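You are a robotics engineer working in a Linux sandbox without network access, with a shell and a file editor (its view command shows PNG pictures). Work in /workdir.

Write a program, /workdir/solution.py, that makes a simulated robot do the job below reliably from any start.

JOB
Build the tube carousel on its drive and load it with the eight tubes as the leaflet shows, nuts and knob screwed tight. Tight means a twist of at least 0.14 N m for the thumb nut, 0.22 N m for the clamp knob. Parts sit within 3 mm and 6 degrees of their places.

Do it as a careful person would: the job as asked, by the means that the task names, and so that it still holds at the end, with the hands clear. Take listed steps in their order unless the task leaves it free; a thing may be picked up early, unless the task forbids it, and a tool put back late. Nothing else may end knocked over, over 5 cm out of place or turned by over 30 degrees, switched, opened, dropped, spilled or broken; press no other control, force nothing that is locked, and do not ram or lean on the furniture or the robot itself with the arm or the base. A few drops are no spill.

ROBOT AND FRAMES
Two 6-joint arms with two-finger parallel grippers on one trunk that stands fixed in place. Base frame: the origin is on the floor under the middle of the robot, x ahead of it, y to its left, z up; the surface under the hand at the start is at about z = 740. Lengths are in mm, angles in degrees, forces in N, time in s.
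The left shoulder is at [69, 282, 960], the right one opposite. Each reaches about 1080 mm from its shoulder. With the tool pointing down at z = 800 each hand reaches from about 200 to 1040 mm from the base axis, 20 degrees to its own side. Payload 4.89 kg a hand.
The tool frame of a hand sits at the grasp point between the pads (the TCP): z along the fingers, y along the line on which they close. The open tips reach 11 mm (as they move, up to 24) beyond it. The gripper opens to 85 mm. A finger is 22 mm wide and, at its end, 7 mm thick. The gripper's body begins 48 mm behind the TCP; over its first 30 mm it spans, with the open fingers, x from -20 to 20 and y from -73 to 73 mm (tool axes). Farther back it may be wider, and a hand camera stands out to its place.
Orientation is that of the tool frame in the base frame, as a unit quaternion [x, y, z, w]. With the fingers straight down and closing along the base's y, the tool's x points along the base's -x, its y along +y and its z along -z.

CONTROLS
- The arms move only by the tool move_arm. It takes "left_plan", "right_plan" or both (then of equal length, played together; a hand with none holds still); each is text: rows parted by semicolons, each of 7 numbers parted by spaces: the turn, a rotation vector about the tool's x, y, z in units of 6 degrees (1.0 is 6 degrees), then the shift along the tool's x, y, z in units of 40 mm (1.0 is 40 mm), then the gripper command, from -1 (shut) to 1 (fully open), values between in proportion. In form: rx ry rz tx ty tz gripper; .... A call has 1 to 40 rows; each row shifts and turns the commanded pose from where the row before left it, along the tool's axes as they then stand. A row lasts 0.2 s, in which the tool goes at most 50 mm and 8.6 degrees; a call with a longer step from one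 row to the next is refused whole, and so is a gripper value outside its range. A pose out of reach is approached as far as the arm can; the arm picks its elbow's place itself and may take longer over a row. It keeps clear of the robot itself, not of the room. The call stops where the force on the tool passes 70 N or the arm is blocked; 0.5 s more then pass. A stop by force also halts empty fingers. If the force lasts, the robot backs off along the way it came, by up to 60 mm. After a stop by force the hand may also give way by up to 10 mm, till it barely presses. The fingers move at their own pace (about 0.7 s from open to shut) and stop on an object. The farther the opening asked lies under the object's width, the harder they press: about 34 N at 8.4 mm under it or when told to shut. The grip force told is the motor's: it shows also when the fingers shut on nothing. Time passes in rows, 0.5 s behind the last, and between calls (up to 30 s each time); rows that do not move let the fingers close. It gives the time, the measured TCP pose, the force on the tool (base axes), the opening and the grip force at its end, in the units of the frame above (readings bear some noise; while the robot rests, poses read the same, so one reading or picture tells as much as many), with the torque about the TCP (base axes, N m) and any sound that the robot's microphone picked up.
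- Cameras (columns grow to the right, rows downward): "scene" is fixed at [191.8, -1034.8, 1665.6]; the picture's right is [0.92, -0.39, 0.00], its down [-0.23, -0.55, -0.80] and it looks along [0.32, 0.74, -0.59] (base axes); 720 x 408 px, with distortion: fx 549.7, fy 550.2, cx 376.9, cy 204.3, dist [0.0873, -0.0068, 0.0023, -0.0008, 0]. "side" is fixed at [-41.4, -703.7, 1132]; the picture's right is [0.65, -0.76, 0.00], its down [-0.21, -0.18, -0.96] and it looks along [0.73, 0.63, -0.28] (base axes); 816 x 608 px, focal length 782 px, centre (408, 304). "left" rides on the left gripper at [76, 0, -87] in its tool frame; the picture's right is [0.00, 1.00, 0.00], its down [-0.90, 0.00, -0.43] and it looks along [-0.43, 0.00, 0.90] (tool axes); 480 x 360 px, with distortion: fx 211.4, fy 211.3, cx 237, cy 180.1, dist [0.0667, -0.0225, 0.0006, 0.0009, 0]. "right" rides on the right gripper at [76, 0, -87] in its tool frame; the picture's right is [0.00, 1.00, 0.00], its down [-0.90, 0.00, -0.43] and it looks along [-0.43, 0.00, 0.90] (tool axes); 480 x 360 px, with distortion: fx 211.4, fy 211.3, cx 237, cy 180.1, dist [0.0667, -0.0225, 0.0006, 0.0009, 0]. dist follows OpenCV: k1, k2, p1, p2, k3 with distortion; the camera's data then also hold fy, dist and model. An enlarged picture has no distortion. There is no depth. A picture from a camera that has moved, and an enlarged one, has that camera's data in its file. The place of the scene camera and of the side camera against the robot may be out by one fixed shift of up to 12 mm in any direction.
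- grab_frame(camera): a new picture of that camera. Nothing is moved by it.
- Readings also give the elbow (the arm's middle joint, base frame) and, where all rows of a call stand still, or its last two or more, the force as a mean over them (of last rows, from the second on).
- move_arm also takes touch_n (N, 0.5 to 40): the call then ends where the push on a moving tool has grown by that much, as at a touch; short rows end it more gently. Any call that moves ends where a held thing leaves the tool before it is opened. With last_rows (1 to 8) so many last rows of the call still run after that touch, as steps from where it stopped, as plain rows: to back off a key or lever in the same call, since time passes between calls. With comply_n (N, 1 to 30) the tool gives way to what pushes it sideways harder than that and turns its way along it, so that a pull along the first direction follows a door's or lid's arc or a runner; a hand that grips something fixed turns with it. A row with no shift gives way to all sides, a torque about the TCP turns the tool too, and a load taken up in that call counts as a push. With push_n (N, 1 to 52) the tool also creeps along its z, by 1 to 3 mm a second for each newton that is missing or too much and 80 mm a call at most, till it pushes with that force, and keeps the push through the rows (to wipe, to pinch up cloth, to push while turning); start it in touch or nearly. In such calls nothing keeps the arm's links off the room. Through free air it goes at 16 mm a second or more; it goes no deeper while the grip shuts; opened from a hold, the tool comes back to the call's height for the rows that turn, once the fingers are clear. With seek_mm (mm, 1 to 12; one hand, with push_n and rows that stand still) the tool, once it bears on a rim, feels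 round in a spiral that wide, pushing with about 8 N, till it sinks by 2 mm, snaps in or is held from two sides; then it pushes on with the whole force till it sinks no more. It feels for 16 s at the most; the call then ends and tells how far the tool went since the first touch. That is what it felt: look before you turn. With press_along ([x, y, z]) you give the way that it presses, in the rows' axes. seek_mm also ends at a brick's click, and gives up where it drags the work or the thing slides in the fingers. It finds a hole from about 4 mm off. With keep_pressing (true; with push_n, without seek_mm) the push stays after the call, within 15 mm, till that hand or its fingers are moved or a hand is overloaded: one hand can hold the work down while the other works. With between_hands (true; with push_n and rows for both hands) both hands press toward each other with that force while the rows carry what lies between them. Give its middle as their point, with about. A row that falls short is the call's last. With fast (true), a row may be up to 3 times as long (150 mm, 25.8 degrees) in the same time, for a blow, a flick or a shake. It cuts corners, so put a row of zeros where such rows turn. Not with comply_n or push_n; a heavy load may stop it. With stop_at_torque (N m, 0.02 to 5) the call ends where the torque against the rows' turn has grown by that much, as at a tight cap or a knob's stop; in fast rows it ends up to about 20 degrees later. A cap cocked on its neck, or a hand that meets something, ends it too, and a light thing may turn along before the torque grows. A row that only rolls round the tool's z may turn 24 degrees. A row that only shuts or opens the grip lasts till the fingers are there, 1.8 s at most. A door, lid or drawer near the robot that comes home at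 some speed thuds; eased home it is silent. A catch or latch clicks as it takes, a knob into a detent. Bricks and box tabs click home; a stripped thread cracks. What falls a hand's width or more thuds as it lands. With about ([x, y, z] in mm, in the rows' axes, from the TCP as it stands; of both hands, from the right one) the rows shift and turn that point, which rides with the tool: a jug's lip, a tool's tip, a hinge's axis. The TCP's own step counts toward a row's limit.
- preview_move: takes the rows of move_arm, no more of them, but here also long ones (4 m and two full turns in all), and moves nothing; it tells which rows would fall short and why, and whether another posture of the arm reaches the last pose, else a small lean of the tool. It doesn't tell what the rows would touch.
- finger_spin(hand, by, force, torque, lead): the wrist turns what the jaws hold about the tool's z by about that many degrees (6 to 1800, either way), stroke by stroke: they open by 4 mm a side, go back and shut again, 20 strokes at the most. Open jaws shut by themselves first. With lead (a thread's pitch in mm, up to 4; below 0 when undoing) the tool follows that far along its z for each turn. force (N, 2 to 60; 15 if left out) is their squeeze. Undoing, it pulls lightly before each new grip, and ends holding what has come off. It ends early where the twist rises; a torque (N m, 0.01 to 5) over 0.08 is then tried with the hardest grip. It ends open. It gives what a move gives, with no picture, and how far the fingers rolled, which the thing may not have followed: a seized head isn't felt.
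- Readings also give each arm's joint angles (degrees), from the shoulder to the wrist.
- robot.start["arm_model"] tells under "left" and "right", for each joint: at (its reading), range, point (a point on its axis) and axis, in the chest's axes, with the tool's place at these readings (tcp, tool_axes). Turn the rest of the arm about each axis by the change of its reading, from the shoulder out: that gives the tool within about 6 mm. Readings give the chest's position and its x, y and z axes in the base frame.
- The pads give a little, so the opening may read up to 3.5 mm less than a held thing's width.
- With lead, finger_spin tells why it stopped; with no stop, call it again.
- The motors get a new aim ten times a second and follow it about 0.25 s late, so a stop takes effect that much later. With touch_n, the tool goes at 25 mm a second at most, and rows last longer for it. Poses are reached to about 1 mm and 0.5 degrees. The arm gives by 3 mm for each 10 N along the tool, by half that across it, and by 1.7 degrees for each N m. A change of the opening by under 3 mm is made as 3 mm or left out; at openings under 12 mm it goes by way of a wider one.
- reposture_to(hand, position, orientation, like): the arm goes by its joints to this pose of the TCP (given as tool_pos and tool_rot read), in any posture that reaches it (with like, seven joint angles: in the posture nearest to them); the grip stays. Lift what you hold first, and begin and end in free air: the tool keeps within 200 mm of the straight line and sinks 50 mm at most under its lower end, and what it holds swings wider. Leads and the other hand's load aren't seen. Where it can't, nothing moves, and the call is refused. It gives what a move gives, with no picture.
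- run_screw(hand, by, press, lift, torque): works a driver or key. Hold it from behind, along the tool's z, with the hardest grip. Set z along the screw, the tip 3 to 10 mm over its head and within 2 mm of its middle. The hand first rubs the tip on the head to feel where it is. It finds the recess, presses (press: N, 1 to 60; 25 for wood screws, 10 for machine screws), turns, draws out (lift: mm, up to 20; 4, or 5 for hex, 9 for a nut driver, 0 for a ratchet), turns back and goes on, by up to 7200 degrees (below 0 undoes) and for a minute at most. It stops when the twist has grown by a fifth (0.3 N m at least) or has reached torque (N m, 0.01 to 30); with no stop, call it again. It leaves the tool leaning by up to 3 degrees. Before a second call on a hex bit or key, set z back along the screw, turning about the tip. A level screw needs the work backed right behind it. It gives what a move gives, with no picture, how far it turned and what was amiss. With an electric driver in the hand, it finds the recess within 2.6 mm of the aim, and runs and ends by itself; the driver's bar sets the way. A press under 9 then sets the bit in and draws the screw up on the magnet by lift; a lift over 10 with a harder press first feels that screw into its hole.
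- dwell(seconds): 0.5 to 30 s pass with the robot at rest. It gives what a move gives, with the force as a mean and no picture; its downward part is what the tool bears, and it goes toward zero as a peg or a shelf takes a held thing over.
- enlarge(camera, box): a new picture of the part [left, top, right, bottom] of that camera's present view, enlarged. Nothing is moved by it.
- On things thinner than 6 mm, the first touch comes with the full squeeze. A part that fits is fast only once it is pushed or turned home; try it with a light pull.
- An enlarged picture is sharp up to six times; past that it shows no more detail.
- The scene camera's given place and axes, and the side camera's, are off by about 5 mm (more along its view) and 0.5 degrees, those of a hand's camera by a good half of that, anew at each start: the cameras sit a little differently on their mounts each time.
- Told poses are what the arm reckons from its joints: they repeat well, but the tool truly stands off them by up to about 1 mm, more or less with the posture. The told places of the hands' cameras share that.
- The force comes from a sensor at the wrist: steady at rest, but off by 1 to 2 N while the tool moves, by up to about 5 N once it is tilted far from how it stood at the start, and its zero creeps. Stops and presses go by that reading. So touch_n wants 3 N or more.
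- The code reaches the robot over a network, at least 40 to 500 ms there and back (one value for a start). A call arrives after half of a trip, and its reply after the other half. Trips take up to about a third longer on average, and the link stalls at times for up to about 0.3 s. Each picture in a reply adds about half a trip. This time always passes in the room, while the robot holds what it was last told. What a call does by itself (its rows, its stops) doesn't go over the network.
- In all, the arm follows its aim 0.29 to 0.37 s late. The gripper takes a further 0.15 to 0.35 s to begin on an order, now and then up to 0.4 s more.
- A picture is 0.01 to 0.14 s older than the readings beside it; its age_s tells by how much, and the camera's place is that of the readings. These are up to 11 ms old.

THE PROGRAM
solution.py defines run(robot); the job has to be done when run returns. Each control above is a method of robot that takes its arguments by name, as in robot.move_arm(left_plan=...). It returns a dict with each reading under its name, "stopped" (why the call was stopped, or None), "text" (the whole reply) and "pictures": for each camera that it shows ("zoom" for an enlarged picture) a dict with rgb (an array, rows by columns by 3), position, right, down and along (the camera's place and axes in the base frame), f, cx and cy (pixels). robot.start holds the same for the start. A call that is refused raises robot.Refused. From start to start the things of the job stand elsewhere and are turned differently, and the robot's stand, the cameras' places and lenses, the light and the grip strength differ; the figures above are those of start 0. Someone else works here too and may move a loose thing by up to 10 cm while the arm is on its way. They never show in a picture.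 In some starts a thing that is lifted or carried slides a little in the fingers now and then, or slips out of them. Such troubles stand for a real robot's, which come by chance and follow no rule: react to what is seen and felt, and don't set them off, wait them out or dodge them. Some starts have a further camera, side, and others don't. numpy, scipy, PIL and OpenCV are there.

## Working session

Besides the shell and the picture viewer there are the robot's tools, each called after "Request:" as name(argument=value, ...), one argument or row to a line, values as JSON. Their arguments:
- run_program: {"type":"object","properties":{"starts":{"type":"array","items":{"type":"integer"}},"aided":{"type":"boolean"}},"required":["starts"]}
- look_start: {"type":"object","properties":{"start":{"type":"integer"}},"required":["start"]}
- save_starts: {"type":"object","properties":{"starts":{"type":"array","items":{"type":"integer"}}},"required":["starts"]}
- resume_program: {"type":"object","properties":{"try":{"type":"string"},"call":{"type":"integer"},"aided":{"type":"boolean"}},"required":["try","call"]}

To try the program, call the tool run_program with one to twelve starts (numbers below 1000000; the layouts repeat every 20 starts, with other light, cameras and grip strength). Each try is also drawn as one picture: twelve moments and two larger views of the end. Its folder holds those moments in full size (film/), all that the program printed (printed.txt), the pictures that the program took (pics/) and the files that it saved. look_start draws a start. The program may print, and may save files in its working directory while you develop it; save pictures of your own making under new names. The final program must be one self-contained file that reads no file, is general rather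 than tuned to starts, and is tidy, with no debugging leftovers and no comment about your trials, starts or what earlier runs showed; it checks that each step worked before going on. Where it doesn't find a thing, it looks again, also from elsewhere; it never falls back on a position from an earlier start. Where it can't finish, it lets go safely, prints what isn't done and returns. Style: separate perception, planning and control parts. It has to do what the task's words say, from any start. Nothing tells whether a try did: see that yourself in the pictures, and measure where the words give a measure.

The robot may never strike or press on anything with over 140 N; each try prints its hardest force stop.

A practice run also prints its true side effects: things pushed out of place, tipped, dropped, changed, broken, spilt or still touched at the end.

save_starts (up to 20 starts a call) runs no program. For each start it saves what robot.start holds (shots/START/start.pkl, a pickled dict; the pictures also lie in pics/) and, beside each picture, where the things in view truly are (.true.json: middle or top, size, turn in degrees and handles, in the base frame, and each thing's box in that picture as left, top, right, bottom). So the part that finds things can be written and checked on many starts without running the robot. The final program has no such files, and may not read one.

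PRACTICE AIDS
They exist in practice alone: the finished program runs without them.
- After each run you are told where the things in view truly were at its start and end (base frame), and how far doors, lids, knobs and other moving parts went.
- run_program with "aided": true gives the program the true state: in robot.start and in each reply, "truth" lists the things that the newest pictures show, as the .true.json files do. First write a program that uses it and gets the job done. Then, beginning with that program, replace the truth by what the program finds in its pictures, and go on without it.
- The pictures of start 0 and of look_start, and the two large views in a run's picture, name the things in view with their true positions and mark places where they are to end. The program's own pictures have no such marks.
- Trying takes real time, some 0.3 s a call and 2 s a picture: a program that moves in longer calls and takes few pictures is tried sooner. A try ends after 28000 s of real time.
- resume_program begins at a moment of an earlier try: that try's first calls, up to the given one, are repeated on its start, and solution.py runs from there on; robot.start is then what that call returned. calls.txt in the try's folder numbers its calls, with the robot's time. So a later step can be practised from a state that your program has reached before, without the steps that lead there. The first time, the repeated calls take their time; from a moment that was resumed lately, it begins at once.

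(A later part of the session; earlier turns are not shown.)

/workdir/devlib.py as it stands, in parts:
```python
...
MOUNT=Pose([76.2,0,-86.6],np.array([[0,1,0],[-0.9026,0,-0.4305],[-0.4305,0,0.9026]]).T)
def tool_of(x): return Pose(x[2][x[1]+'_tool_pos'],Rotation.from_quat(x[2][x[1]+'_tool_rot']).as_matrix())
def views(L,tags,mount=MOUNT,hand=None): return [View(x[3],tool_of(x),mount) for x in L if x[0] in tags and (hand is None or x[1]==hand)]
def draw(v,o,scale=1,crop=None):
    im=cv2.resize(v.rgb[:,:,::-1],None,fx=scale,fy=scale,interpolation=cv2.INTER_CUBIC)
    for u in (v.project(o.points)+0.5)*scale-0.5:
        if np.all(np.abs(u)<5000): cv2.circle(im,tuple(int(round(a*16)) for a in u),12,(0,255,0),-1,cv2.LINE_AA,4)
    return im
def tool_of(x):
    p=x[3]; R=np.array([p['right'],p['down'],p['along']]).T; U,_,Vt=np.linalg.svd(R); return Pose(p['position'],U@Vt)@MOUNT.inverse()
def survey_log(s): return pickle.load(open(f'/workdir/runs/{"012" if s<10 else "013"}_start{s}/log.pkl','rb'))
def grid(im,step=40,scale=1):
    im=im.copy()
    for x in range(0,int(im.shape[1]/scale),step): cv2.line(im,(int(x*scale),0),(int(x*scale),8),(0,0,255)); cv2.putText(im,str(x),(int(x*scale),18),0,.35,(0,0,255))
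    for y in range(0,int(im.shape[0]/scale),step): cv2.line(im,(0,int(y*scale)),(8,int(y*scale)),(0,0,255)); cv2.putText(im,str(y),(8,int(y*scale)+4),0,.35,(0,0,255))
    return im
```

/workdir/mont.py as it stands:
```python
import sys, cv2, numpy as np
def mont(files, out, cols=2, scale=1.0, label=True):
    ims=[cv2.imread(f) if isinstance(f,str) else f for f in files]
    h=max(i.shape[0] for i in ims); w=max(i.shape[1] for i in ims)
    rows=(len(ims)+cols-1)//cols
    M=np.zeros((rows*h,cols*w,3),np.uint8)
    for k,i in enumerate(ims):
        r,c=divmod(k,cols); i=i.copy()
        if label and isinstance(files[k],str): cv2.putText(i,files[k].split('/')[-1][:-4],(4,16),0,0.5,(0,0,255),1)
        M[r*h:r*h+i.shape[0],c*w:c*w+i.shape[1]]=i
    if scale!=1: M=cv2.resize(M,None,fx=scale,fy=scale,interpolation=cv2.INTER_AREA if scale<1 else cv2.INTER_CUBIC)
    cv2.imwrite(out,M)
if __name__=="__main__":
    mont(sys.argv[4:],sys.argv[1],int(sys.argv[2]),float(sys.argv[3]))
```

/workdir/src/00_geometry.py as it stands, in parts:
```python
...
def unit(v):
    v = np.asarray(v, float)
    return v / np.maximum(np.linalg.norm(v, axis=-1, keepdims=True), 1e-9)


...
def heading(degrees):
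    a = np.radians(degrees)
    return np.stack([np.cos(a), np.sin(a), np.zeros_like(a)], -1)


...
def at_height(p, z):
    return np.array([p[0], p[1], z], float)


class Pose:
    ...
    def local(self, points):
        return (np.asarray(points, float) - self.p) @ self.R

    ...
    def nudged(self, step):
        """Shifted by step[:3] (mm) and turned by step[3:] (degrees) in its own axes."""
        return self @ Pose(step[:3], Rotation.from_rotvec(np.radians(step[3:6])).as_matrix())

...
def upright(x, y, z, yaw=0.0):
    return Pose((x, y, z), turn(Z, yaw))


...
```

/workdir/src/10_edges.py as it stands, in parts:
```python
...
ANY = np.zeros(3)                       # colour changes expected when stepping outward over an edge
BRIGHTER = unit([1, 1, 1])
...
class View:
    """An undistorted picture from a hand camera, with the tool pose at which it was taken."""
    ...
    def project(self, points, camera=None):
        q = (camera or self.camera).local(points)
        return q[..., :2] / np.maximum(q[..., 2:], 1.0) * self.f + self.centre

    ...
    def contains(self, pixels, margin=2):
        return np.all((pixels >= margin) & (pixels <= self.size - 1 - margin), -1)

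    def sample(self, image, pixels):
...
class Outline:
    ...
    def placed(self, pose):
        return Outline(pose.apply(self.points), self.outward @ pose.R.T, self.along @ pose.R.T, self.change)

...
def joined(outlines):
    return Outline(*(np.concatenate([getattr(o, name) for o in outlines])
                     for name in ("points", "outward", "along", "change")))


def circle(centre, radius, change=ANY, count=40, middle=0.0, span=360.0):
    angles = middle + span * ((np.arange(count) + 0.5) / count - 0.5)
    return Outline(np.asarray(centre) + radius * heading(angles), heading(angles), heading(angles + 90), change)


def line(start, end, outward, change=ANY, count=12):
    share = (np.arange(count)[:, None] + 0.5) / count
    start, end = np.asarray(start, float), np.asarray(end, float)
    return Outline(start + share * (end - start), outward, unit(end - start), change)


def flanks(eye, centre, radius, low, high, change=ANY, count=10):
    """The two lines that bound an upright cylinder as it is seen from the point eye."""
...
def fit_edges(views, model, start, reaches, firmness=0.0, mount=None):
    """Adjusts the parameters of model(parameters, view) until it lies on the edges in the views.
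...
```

View /workdir/view/a.png

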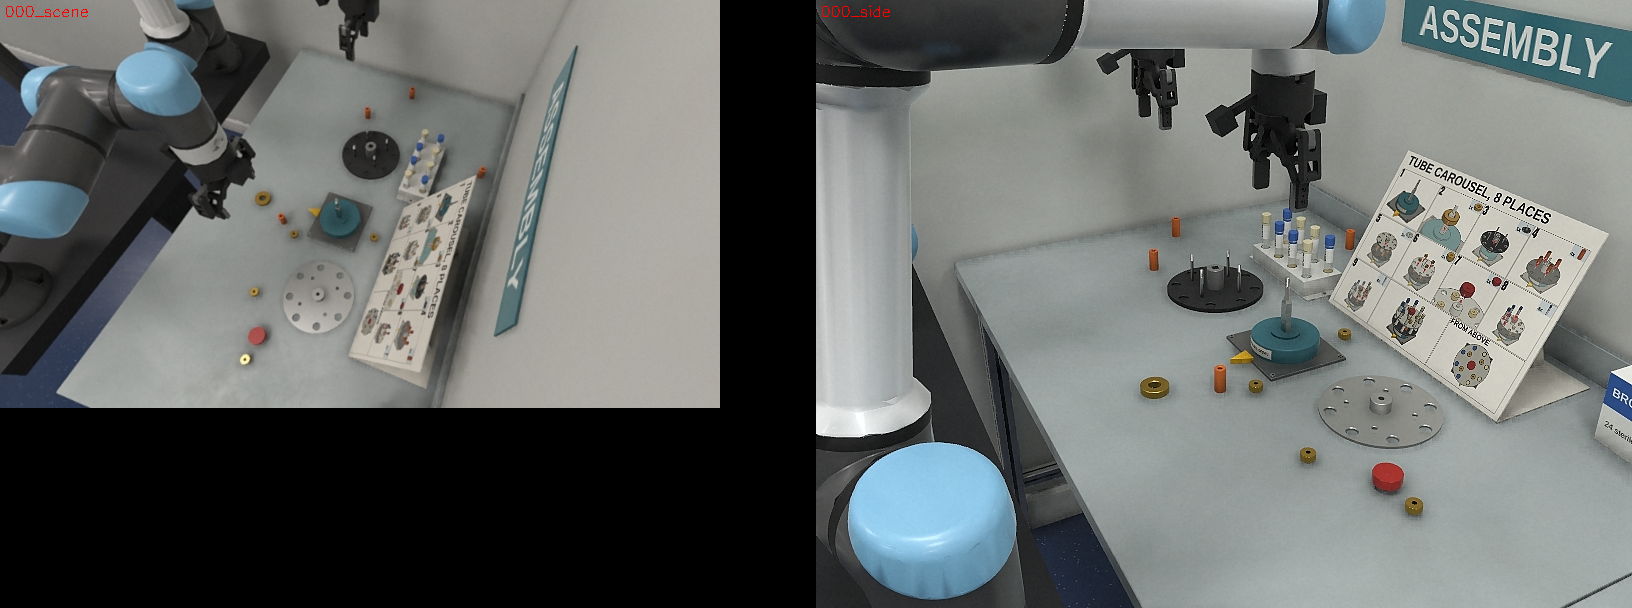

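```bash
cd /workdir
cat t5.py | head -70; python3 - <<'E'
exec(open('/workdir/devlib.py').read())
L=pickle.load(open('/workdir/runs/011_start0/log.pkl','rb'))
print([x[0] for x in L])
L3=pickle.load(open('/workdir/runs/003_start0/log.pkl','rb')); print([x[0] for x in L3])
L5=pickle.load(open('/workdir/runs/005_start0/log.pkl','rb')); print([x[0] for x in L5])
L8=pickle.load(open('/workdir/runs/008_start0/log.pkl','rb'))
sel=[x for x in L if x[0] in('stud','nutdown','knob','knobheld','knobdown','all')]+[x for x in L8 if x[0]=='sp'][::2]
mont([x[3]['rgb'][:,:,::-1].copy() for x in sel],'view/a.png',4,0.8)
E
```

```text
exec(open('devlib.py').read())
L=pickle.load(open('runs/005_start0/log.pkl','rb')); L0=pickle.load(open('runs/003_start0/log.pkl','rb'))
M=MOUNT.nudged([.66,-1.07,1.1,.16,.12,.18]); ims=[]
V=views(L0,['upper','upperhub'])
def m(p,v):
    return joined([circle(p[9]*heading(22.5+45*k)+4*Z,p[10],BRIGHTER,16) for k in range(8)]+[circle(p[11]*heading(45+90*k)+4*Z,p[12],BRIGHTER,16) for k in range(4)]+[circle(4*Z,90),circle(p[13]*Z,p[14],BRIGHTER),circle(p[13]*Z,p[15])]).placed(upright(p[6],p[7],740,p[8]))
mt=lambda p:MOUNT.nudged(p[:6])
p,s=fit_edges(V,m,[0,0,0,0,0,0,693,-253,0,74,9.5,50,4,22,4.5,15],[3,2,1.5,1,.8,.6],firmness=[.3,.3,.3,2,2,2]+[0]*10,mount=mt); print(p,s); MR=mt(p)
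ims+=[draw(V[0],m(p,V[0]),2),draw(V[1],m(p,V[1]),2)]
V=views(L0+L,['lower','lowerside','stud'],M)
def m(p,v):
    T=upright(p[0],p[1],740,p[2]); eye=T.local(v.camera.p)
    return joined([circle(p[3]*heading(22.5+45*k)+p[5]*Z,p[4],ANY,16) for k in range(8)]+[circle(p[5]*Z,90,BRIGHTER,40,bearing(-eye),200)]+[flanks(eye,p[6]*heading(45+90*k),p[7],52,61) for k in range(4)]+[circle(p[6]*heading(45+90*k)+p[8]*Z,p[9],ANY,16) for k in range(4)]).placed(T)
p,s=fit_edges(V,m,[642,231.3,-4,74,9,8,50,3,64,2],[1.5,1,.8,.6,.4]); print(p,s)
ims+=[draw(V[0],m(p,V[0]),2),draw(V[6],m(p,V[6]),2)]
V=views(L,['knob','knobside'],MR)
def m(p,v): return joined([circle(p[:3],p[3],ANY,40,bearing(p[:3]-v.camera.p),200),circle([p[0],p[1],p[4]],p[3],ANY,40,bearing(v.camera.p-p[:3]),150)])
sh,sc=best_shift(V[0],m(np.array([600,-408,762,21,749]),V[0]),10,.5)
p,s=fit_edges(V,m,[600+sh[0],-408+sh[1],762,21,749],[4,3,2,1.5,1]); print(p,s)
ims+=[draw(V[0],m(p,V[0]),2),draw(V[3],m(p,V[3]),2)]
mont(ims,'view/a.png',2,.8)
# rack, leaflet, walls
v=views(L,['rack'],M)[0]
for n,uv,z in [('flange',(124,121),743),('flange',(354,121),743),('top',(130,127),775),('top',(349,127),775),('topfar',(138,214),775),('hole',(265,149),775),('leaf corner',(66,145),740),('wall',(240,307),740)]: print(n,v.on_level(np.array(uv,float),z))
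['stud', 'nutover', 'nutdown', 's', 's', 's', 's', 's', 's', 's', 's', 'knob', 'knobheld', 'knobover', 'knobdown', 'k', 'k', 'k', 'k', 'k', 'k', 'k', 'k', 'all']
['lower', 'lowerhub', 'lower', 'lowerhub', 'lower', 'lowerhub', 'drive', 'shaft', 'drive', 'shaft', 'drive', 'shaft', 'upper', 'upperhub', 'upper', 'upperhub', 'upper', 'upperhub']
['drive', 'screw', 'screw', 'screw', 'screw', 'boss', 'shaft', 'drive', 'screw', 'screw', 'screw', 'screw', 'boss', 'shaft', 'drive', 'screw', 'screw', 'screw', 'screw', 'boss', 'shaft', 'drive', 'screw', 'screw', 'screw', 'screw', 'boss', 'shaft', 'drive', 'screw', 'screw', 'screw', 'screw', 'boss', 'shaft', 'shaftside', 'lowerside', 'stud', 'stud', 'stud', 'stud', 'lowerside', 'stud', 'stud', 'stud', 'stud', 'spacerside', 'nutside', 'ringside', 'nut', 'nut', 'nut', 'ring', 'ring', 'ring', 'spacer', 'spacer', 'spacer', 'tube', 'rack', 'tube', 'rack', 'tube', 'rack', 'knob', 'knob', 'knob', 'knobside']
```

View /workdir/view/a.png

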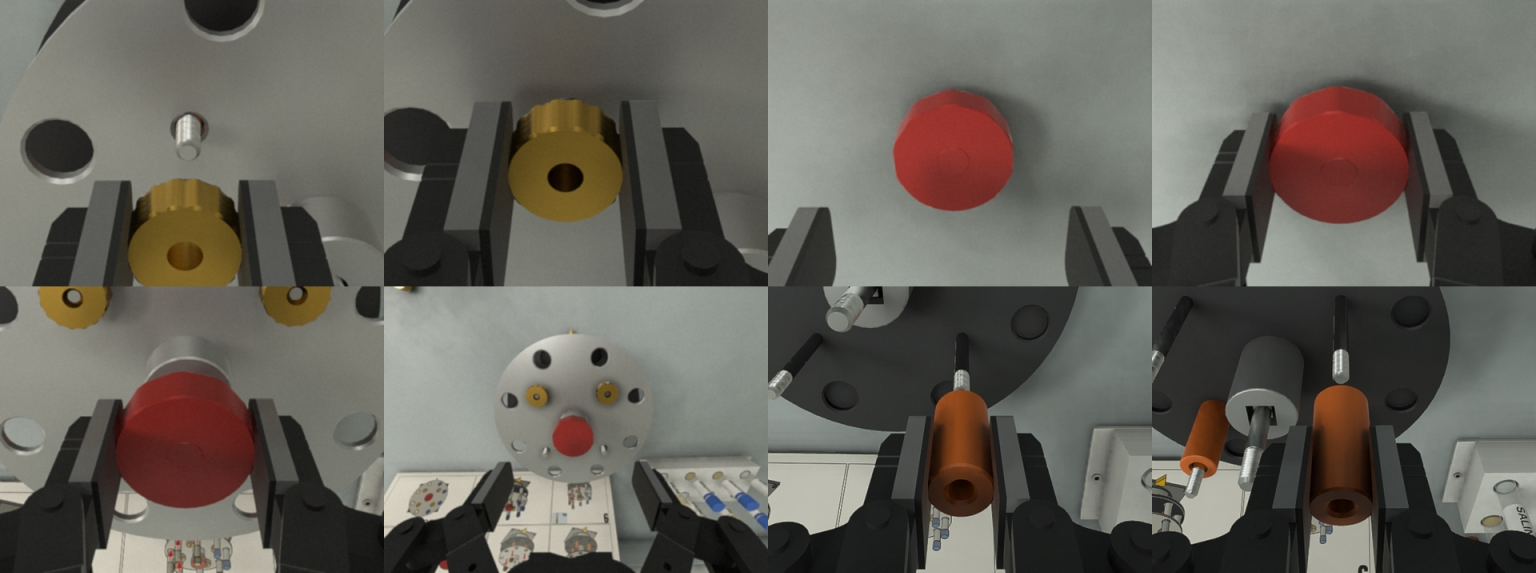

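```bash
cd /workdir && cat > t_col.py <<'E'
exec(open('devlib.py').read())
import json
def truth(s):
    T={}
    for f in glob.glob(f'shots/{s}/pics/*.true.json'):
        j=json.load(open(f))
        for t in (j['things'] if isinstance(j,dict) else j): T[(t['name'],*t['centre'])]=t
    return list(T.values())
S={}
for s in range(20):
    L=survey_log(s)
    W={h:np.median([x for x in L if x[1]==h][0][3]['rgb'][40:160,120:360].reshape(-1,3),0) for h in('left','right')}
    print(s,W)
    for x in L:
        v=View(x[3],tool_of(x),MOUNT,W[x[1]])
        hsv=cv2.cvtColor(v.smooth,cv2.COLOR_RGB2HSV)
        for t in truth(s):
            r={'thrust ring':15,'spacer':5.5,'thumb nut':7,'lower disc':62,'upper disc':62}.get(t['name'],3); z=t['foot_top_z'][1] if 'disc' not in t['name'] else 746
            P=at_height(t['centre'],z)+r*heading(np.arange(0,360,45.)); u=v.project(P)
            if x[0].endswith('full') or not v.contains(u).all() or (u[:,1].max()>230 and not x[0].endswith(('a','b'))): continue
            S.setdefault(t['name'],[]).append([*cv2.cvtColor(np.median(v.sample(v.smooth,u),0)[None,None],cv2.COLOR_RGB2HSV)[0,0],s])
for k,v in S.items():
    v=np.array(v); print(k,len(v)); print(np.percentile(v[:,:3],[0,2,10,50,90,98,100],axis=0).T)
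E
python3 t_col.py
```

```text
0 {'left': array([115., 124., 119.]), 'right': array([137., 142., 136.])}
1 {'left': array([126., 131., 128.]), 'right': array([190., 194., 189.])}
2 {'left': array([135., 147., 150.]), 'right': array([128., 139., 138.])}
3 {'left': array([124., 127., 127.]), 'right': array([120., 116., 113.])}
4 {'left': array([122., 127., 128.]), 'right': array([118., 123., 125.])}
5 {'left': array([134., 141., 143.]), 'right': array([121., 124., 122.])}
6 {'left': array([169., 171., 166.]), 'right': array([160., 162., 156.])}
7 {'left': array([159., 160., 154.]), 'right': array([140., 138., 126.])}
8 {'left': array([132., 130., 118.]), 'right': array([135., 138., 133.])}
9 {'left': array([133., 132., 126.]), 'right': array([123., 122., 119.])}
10 {'left': array([133., 139., 133.]), 'right': array([134., 139., 133.])}
11 {'left': array([132., 139., 143.]), 'right': array([155., 151., 143.])}
12 {'left': array([170., 181., 182.]), 'right': array([153., 155., 153.])}
13 {'left': array([137., 156., 160.]), 'right': array([148., 162., 160.])}
14 {'left': array([124., 129., 126.]), 'right': array([132., 137., 135.])}
15 {'left': array([145., 151., 151.]), 'right': array([161., 170., 170.])}
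16 {'left': array([157., 163., 156.]), 'right': array([134., 136., 130.])}
17 {'left': array([118., 118., 113.]), 'right': array([116., 121., 119.])}
18 {'left': array([178., 162., 148.]), 'right': array([148., 156., 160.])}
19 {'left': array([126., 129., 126.]), 'right': array([129., 129., 126.])}
thrust ring 82
[[ 6.2  27.82 38.3  39.01 40.5  53.7  55.93]
 [ 0.04  0.23  0.55  0.67  0.7   0.71  0.71]
 [ 0.29  0.66  0.83  1.02  1.36  1.69  2.07]]
thumb nut 86
[[ 14.7   33.7   38.11  39.65  44.27  51.36 353.03]
 [  0.02   0.07   0.27   0.6    0.67   0.69   0.69]
 [  0.24   0.57   0.76   0.96   1.58   1.79   1.91]]
lower disc 61
[[  0.41   1.23   6.62 339.06 355.69 359.2  359.38]
 [  0.     0.01   0.03   0.04   0.06   0.06   0.07]
 [  0.25   0.26   0.28   0.33   0.41   0.44   0.54]]
spacer 340
[[  4.93  17.35  18.78  20.91  25.18  34.79 343.99]
 [  0.03   0.07   0.41   0.69   0.74   0.76   0.78]
 [  0.21   0.4    0.82   1.05   1.3    1.44   1.58]]
upper disc 73
[[  1.26   4.12  11.06  21.05  29.22 352.3  359.26]
 [  0.02   0.03   0.05   0.06   0.07   0.08   0.08]
 [  0.83   0.85   0.9    1.02   1.47   1.84   1.99]]
cream-capped saline tube 390
[[  1.66  19.48  38.58  40.61  41.89  79.48 357.66]
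 [  0.02   0.03   0.21   0.24   0.25   0.26   0.28]
 [  0.2    0.36   1.02   1.21   1.35   1.49   1.55]]
blue-capped broth tube 387
[[ 10.    24.4  221.04 222.16 224.41 231.24 356.8 ]
 [  0.01   0.06   0.36   0.56   0.6    0.61   0.62]
 [  0.22   0.3    0.8    0.95   1.08   1.2    1.26]]
```

```bash
cd /workdir && cat >> devlib.py <<'E'
import json
def truth(s):
    T={}
    for f in glob.glob(f'/workdir/shots/{s}/pics/*.true.json'):
        j=json.load(open(f))
        for t in (j['things'] if isinstance(j,dict) else j): T[(t['name'],*t['centre'])]=t
    return list(T.values())
CAL={'left':MOUNT.nudged([.66,-1.07,1.1,.16,.12,.18]),'right':MOUNT.nudged([1.49,-1.14,-1.,0.2,0.19,0.06])}
E
python3 - <<'E'
exec(open('/workdir/devlib.py').read())
L5=pickle.load(open('/workdir/runs/005_start0/log.pkl','rb')); L3=pickle.load(open('/workdir/runs/003_start0/log.pkl','rb'))
def P(L,t,i=0): return [x for x in L if x[0]==t][i]
sel=[P(L5,'drive'),P(L5,'screw'),P(L5,'tube'),P(L5,'rack'),P(L5,'spacerside'),P(L5,'ringside'),P(L5,'knobside'),P(L3,'upper'),P(L5,'tube',1)]
mont([grid(x[3]['rgb'][:,:,::-1].copy()) for x in sel],'view/a.png',3,1)
v=views([sel[0]],['drive'],CAL['left'])[0]; print(v.tool.p)
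E
```

```text
[665.94 -11.33 930.53]
```

View /workdir/view/a.png

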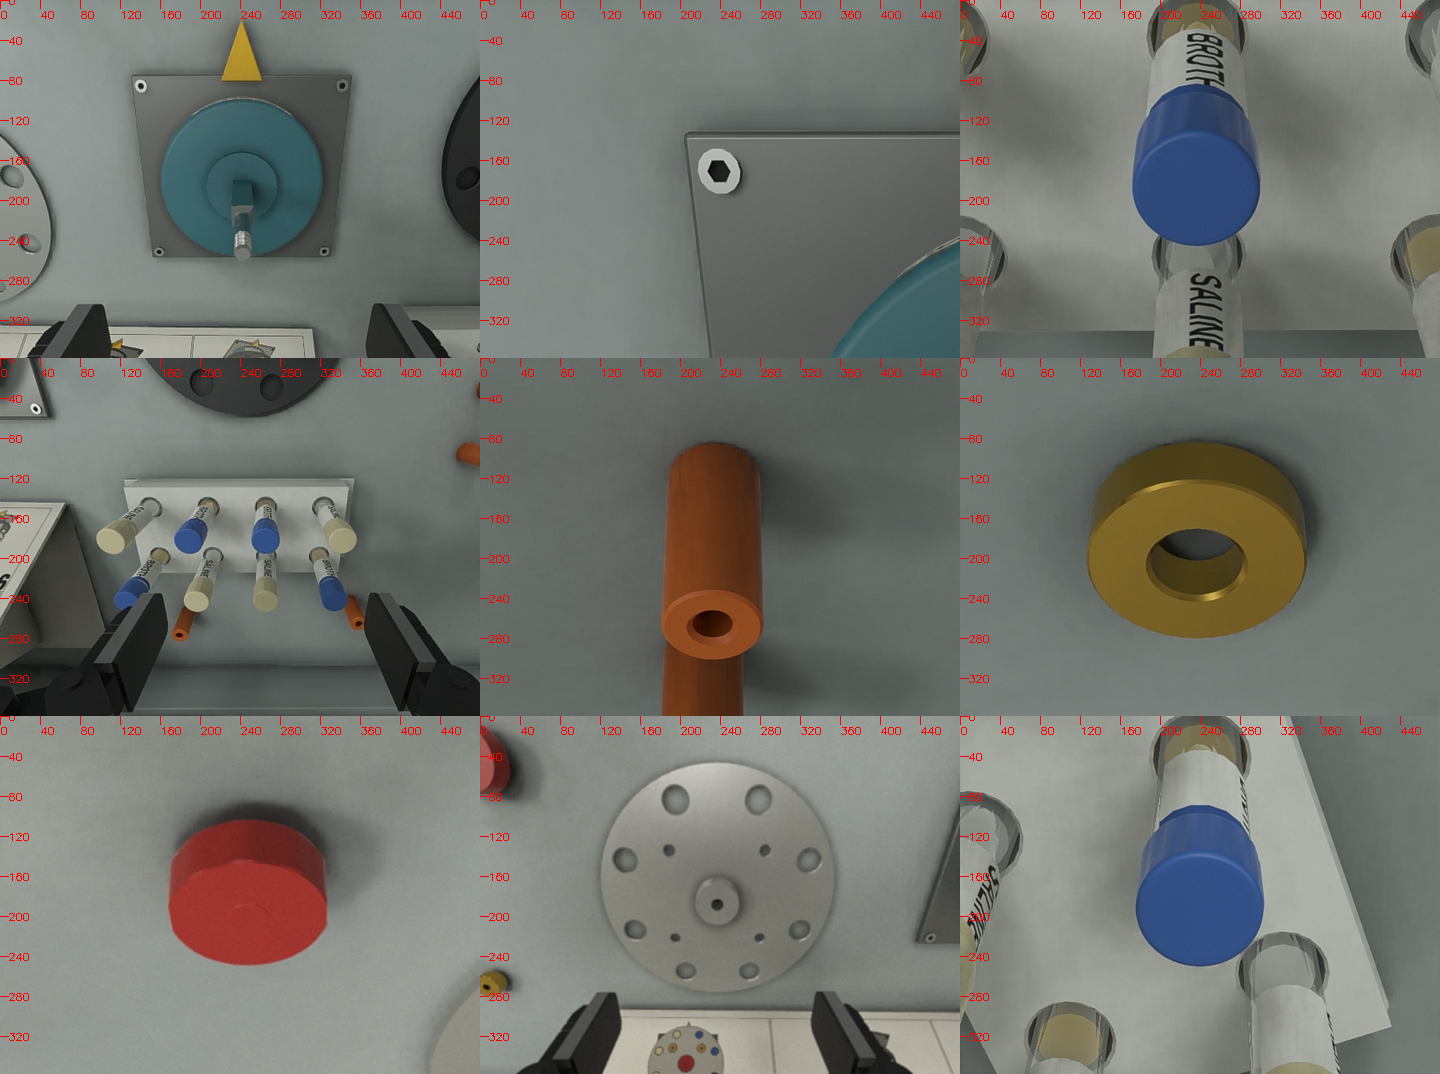

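```bash
cd /workdir && cat > t7.py <<'E'
exec(open('devlib.py').read())
L5=pickle.load(open('runs/005_start0/log.pkl','rb')); L3=pickle.load(open('runs/003_start0/log.pkl','rb')); L9=pickle.load(open('runs/009_start0/log.pkl','rb')); L11=pickle.load(open('runs/011_start0/log.pkl','rb'))
def VV(L,tags): return [View(x[3],tool_of(x),CAL[x[1]],(125,130,127)) for x in L if x[0] in tags]
def drum(eye,c,r,low,high,change,count=40):
    rim=circle(at_height(c,0),r,change,count); near=((eye-rim.points)*rim.outward).sum(1)>0
    rim.points[:,2]=np.where(near,low,high)
    return rim
def hole(eye,c,r,low,high,change,count=24):
    rim=circle(at_height(c,0),r,change,count); near=((eye-rim.points)*rim.outward).sum(1)>0
    rim.points[:,2]=np.where(near,high,low)
    return rim
WARM=unit([-1,0,1]); ims=[]
def go(name,V,m,p0,reach=[2,1.5,1,.7,.5,.4],f=0.02):
    p,q=fit_edges(V,m,p0,reach,f); print(name,len(V),p,'%.2f'%q); ims.append(draw(V[-1],m(p,V[-1]),1)); return p
V=VV(L5,['drive']); D=upright(664.3,-9.7,740)
def m(p,v):
    t,a,b=[p[0],0,p[3]],[p[1],p[2],p[3]],[p[1],-p[2],p[3]]
    return joined([line(t,a,Y,WARM),line(t,b,-Y,WARM),line(a,b,X,WARM)]).placed(D)
go('arrow',V,m,[-103,-67,13,8],[4,3,2,1])
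def m(p,v): return joined([line([s*p[0],-60,p[2]],[s*p[0],60,p[2]],s*X) for s in(-1,1)]+[line([-60,s*p[1],p[2]],[60,s*p[1],p[2]],s*Y) for s in(-1,1)]).placed(D)
go('plate',V,m,[70,75,6])
def body(change):
    def m(p,v):
        T=upright(p[0],p[1],740); e=T.local(v.camera.p)
        return joined([drum(e,(0,0),p[2],p[3],p[4],change),flanks(e,(0,0),p[2],p[3],p[4],change)]).placed(T)
    return m
go('housing',V,body(unit([1,-.5,-.5])),[664.3,-9.7,55,7,30])
go('tube',VV(L5,['tube']),body(unit([1,0,-1])),[805,250,9,88,103.5])
go('spacer',VV(L5,['spacer','spacerside']),body(WARM),[712,436,9,0.5,39.5])
go('ring',VV(L5,['ring','ringside']),body(WARM),[506,-94,22,0.5,11.5])
go('nut',VV(L5,['nut','nutside']),body(WARM),[440,-33,11,4,13.5])
go('knob',VV(L5,['knob','knobside']),body(unit([-1,.5,.5])),[600.5,-403.7,20,8,21.5])
def m(p,v):
    T=upright(p[0],p[1],p[2],p[3]); e=T.local(v.camera.p)
    return joined([hole(e,74*heading(22.5+45*k),p[4],p[5],p[6],ANY) for k in range(8)]+[hole(e,50*heading(45+90*k),p[7],p[5],p[6],ANY) for k in range(4)]+[drum(e,(0,0),90,0,4,ANY,90),circle(22*Z,p[8]),circle(21.5*Z,p[9],BRIGHTER)]).placed(T)
go('upper',VV(L9,['up3','stud','shaft']),m,[663.75,-9.13,854.94,1.97,9,0.7,3.3,3.6,15.7,4.5])
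go('upper',VV(L3,['upper','upperhub']),m,[693,-253,740,0,9,0.7,3.3,3.6,15.7,4.5])
go('upper',VV(L11,['all','stud']),m,[664.2,-9.5,836,0,9,0.7,3.3,3.6,15.7,4.5])
mont(ims,'view/a.png',4,.8)
E
python3 t7.py
```

```text
arrow 5 [-102.79  -66.58   14.14    9.04] 0.87
plate 5 [69.13 74.23  7.58] 0.36
housing 5 [664.04  -9.8   55.92  28.1   30.05] 0.70
tube 3 [805.17 250.36   9.2   85.56 103.96] 0.74
spacer 4 [711.93 436.33   9.02   0.86  39.85] 0.95
ring 4 [505.86 -93.13  21.88   1.36  12.36] 0.75
nut 4 [440.27 -33.11  10.54   4.76  14.63] 0.70
knob 4 [ 600.49 -403.8    19.49   10.2    22.5 ] 0.74
upper 6 [663.88  -9.32 855.52   2.46   8.65  -0.39   2.53   3.82  15.44   4.63] 0.20
upper 6 [ 692.86 -253.51  739.31   -0.04    9.5     1.98    4.72    4.38   15.58    3.9 ] 0.21
upper 2 [664.41  -9.12 834.51   0.8    8.75   3.62   4.3    3.36  15.97   4.22] 0.16
```

View /workdir/view/a.png

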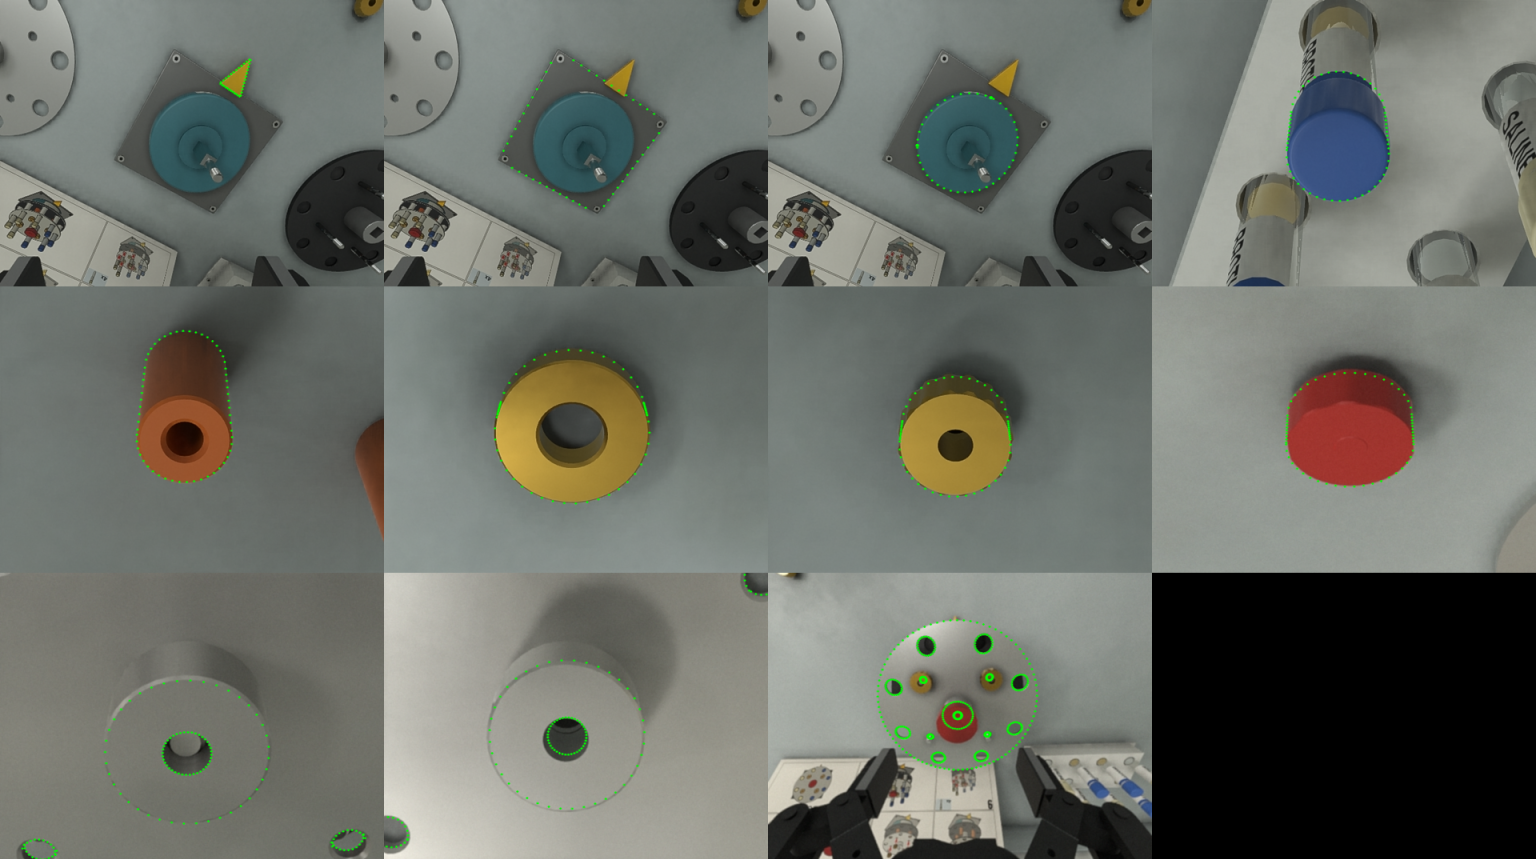

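```bash
cd /workdir && cat > t8.py <<'E'
exec(open('t7.py').read().split("V=VV(L5,['drive'])")[0])
v=VV(L11,['stud'])[0]; print(v.camera.p)
# radial profiles of the two holes, rectified on z=840
out=[]
for a,R,s in ((247.5,74,14),(202.5,74,14),(225,50,7)):
    c=np.array([664.2,-9.5,840])+R*heading(a)
    g=np.linspace(-s,s,420); P=c+g[:,None,None]*X+g[None,:,None]*Y
    im=v.sample(v.rgb,v.project(P))[:,:,::-1].copy()
    for k in range(-s,s+1): cv2.line(im,(int(210+k*210/s),205),(int(210+k*210/s),215 if k%5 else 225),(0,0,255)); cv2.line(im,(205,int(210+k*210/s)),(215 if k%5 else 225,int(210+k*210/s)),(0,0,255))
    out.append(im); print(c-v.camera.p)
mont(out,'view/a.png',3,1)
E
python3 t8.py
```

```text
[549.64 -42.71 987.2 ]
[  86.24  -35.16 -147.2 ]
[  46.19    4.89 -147.2 ]
[  79.21   -2.15 -147.2 ]
```

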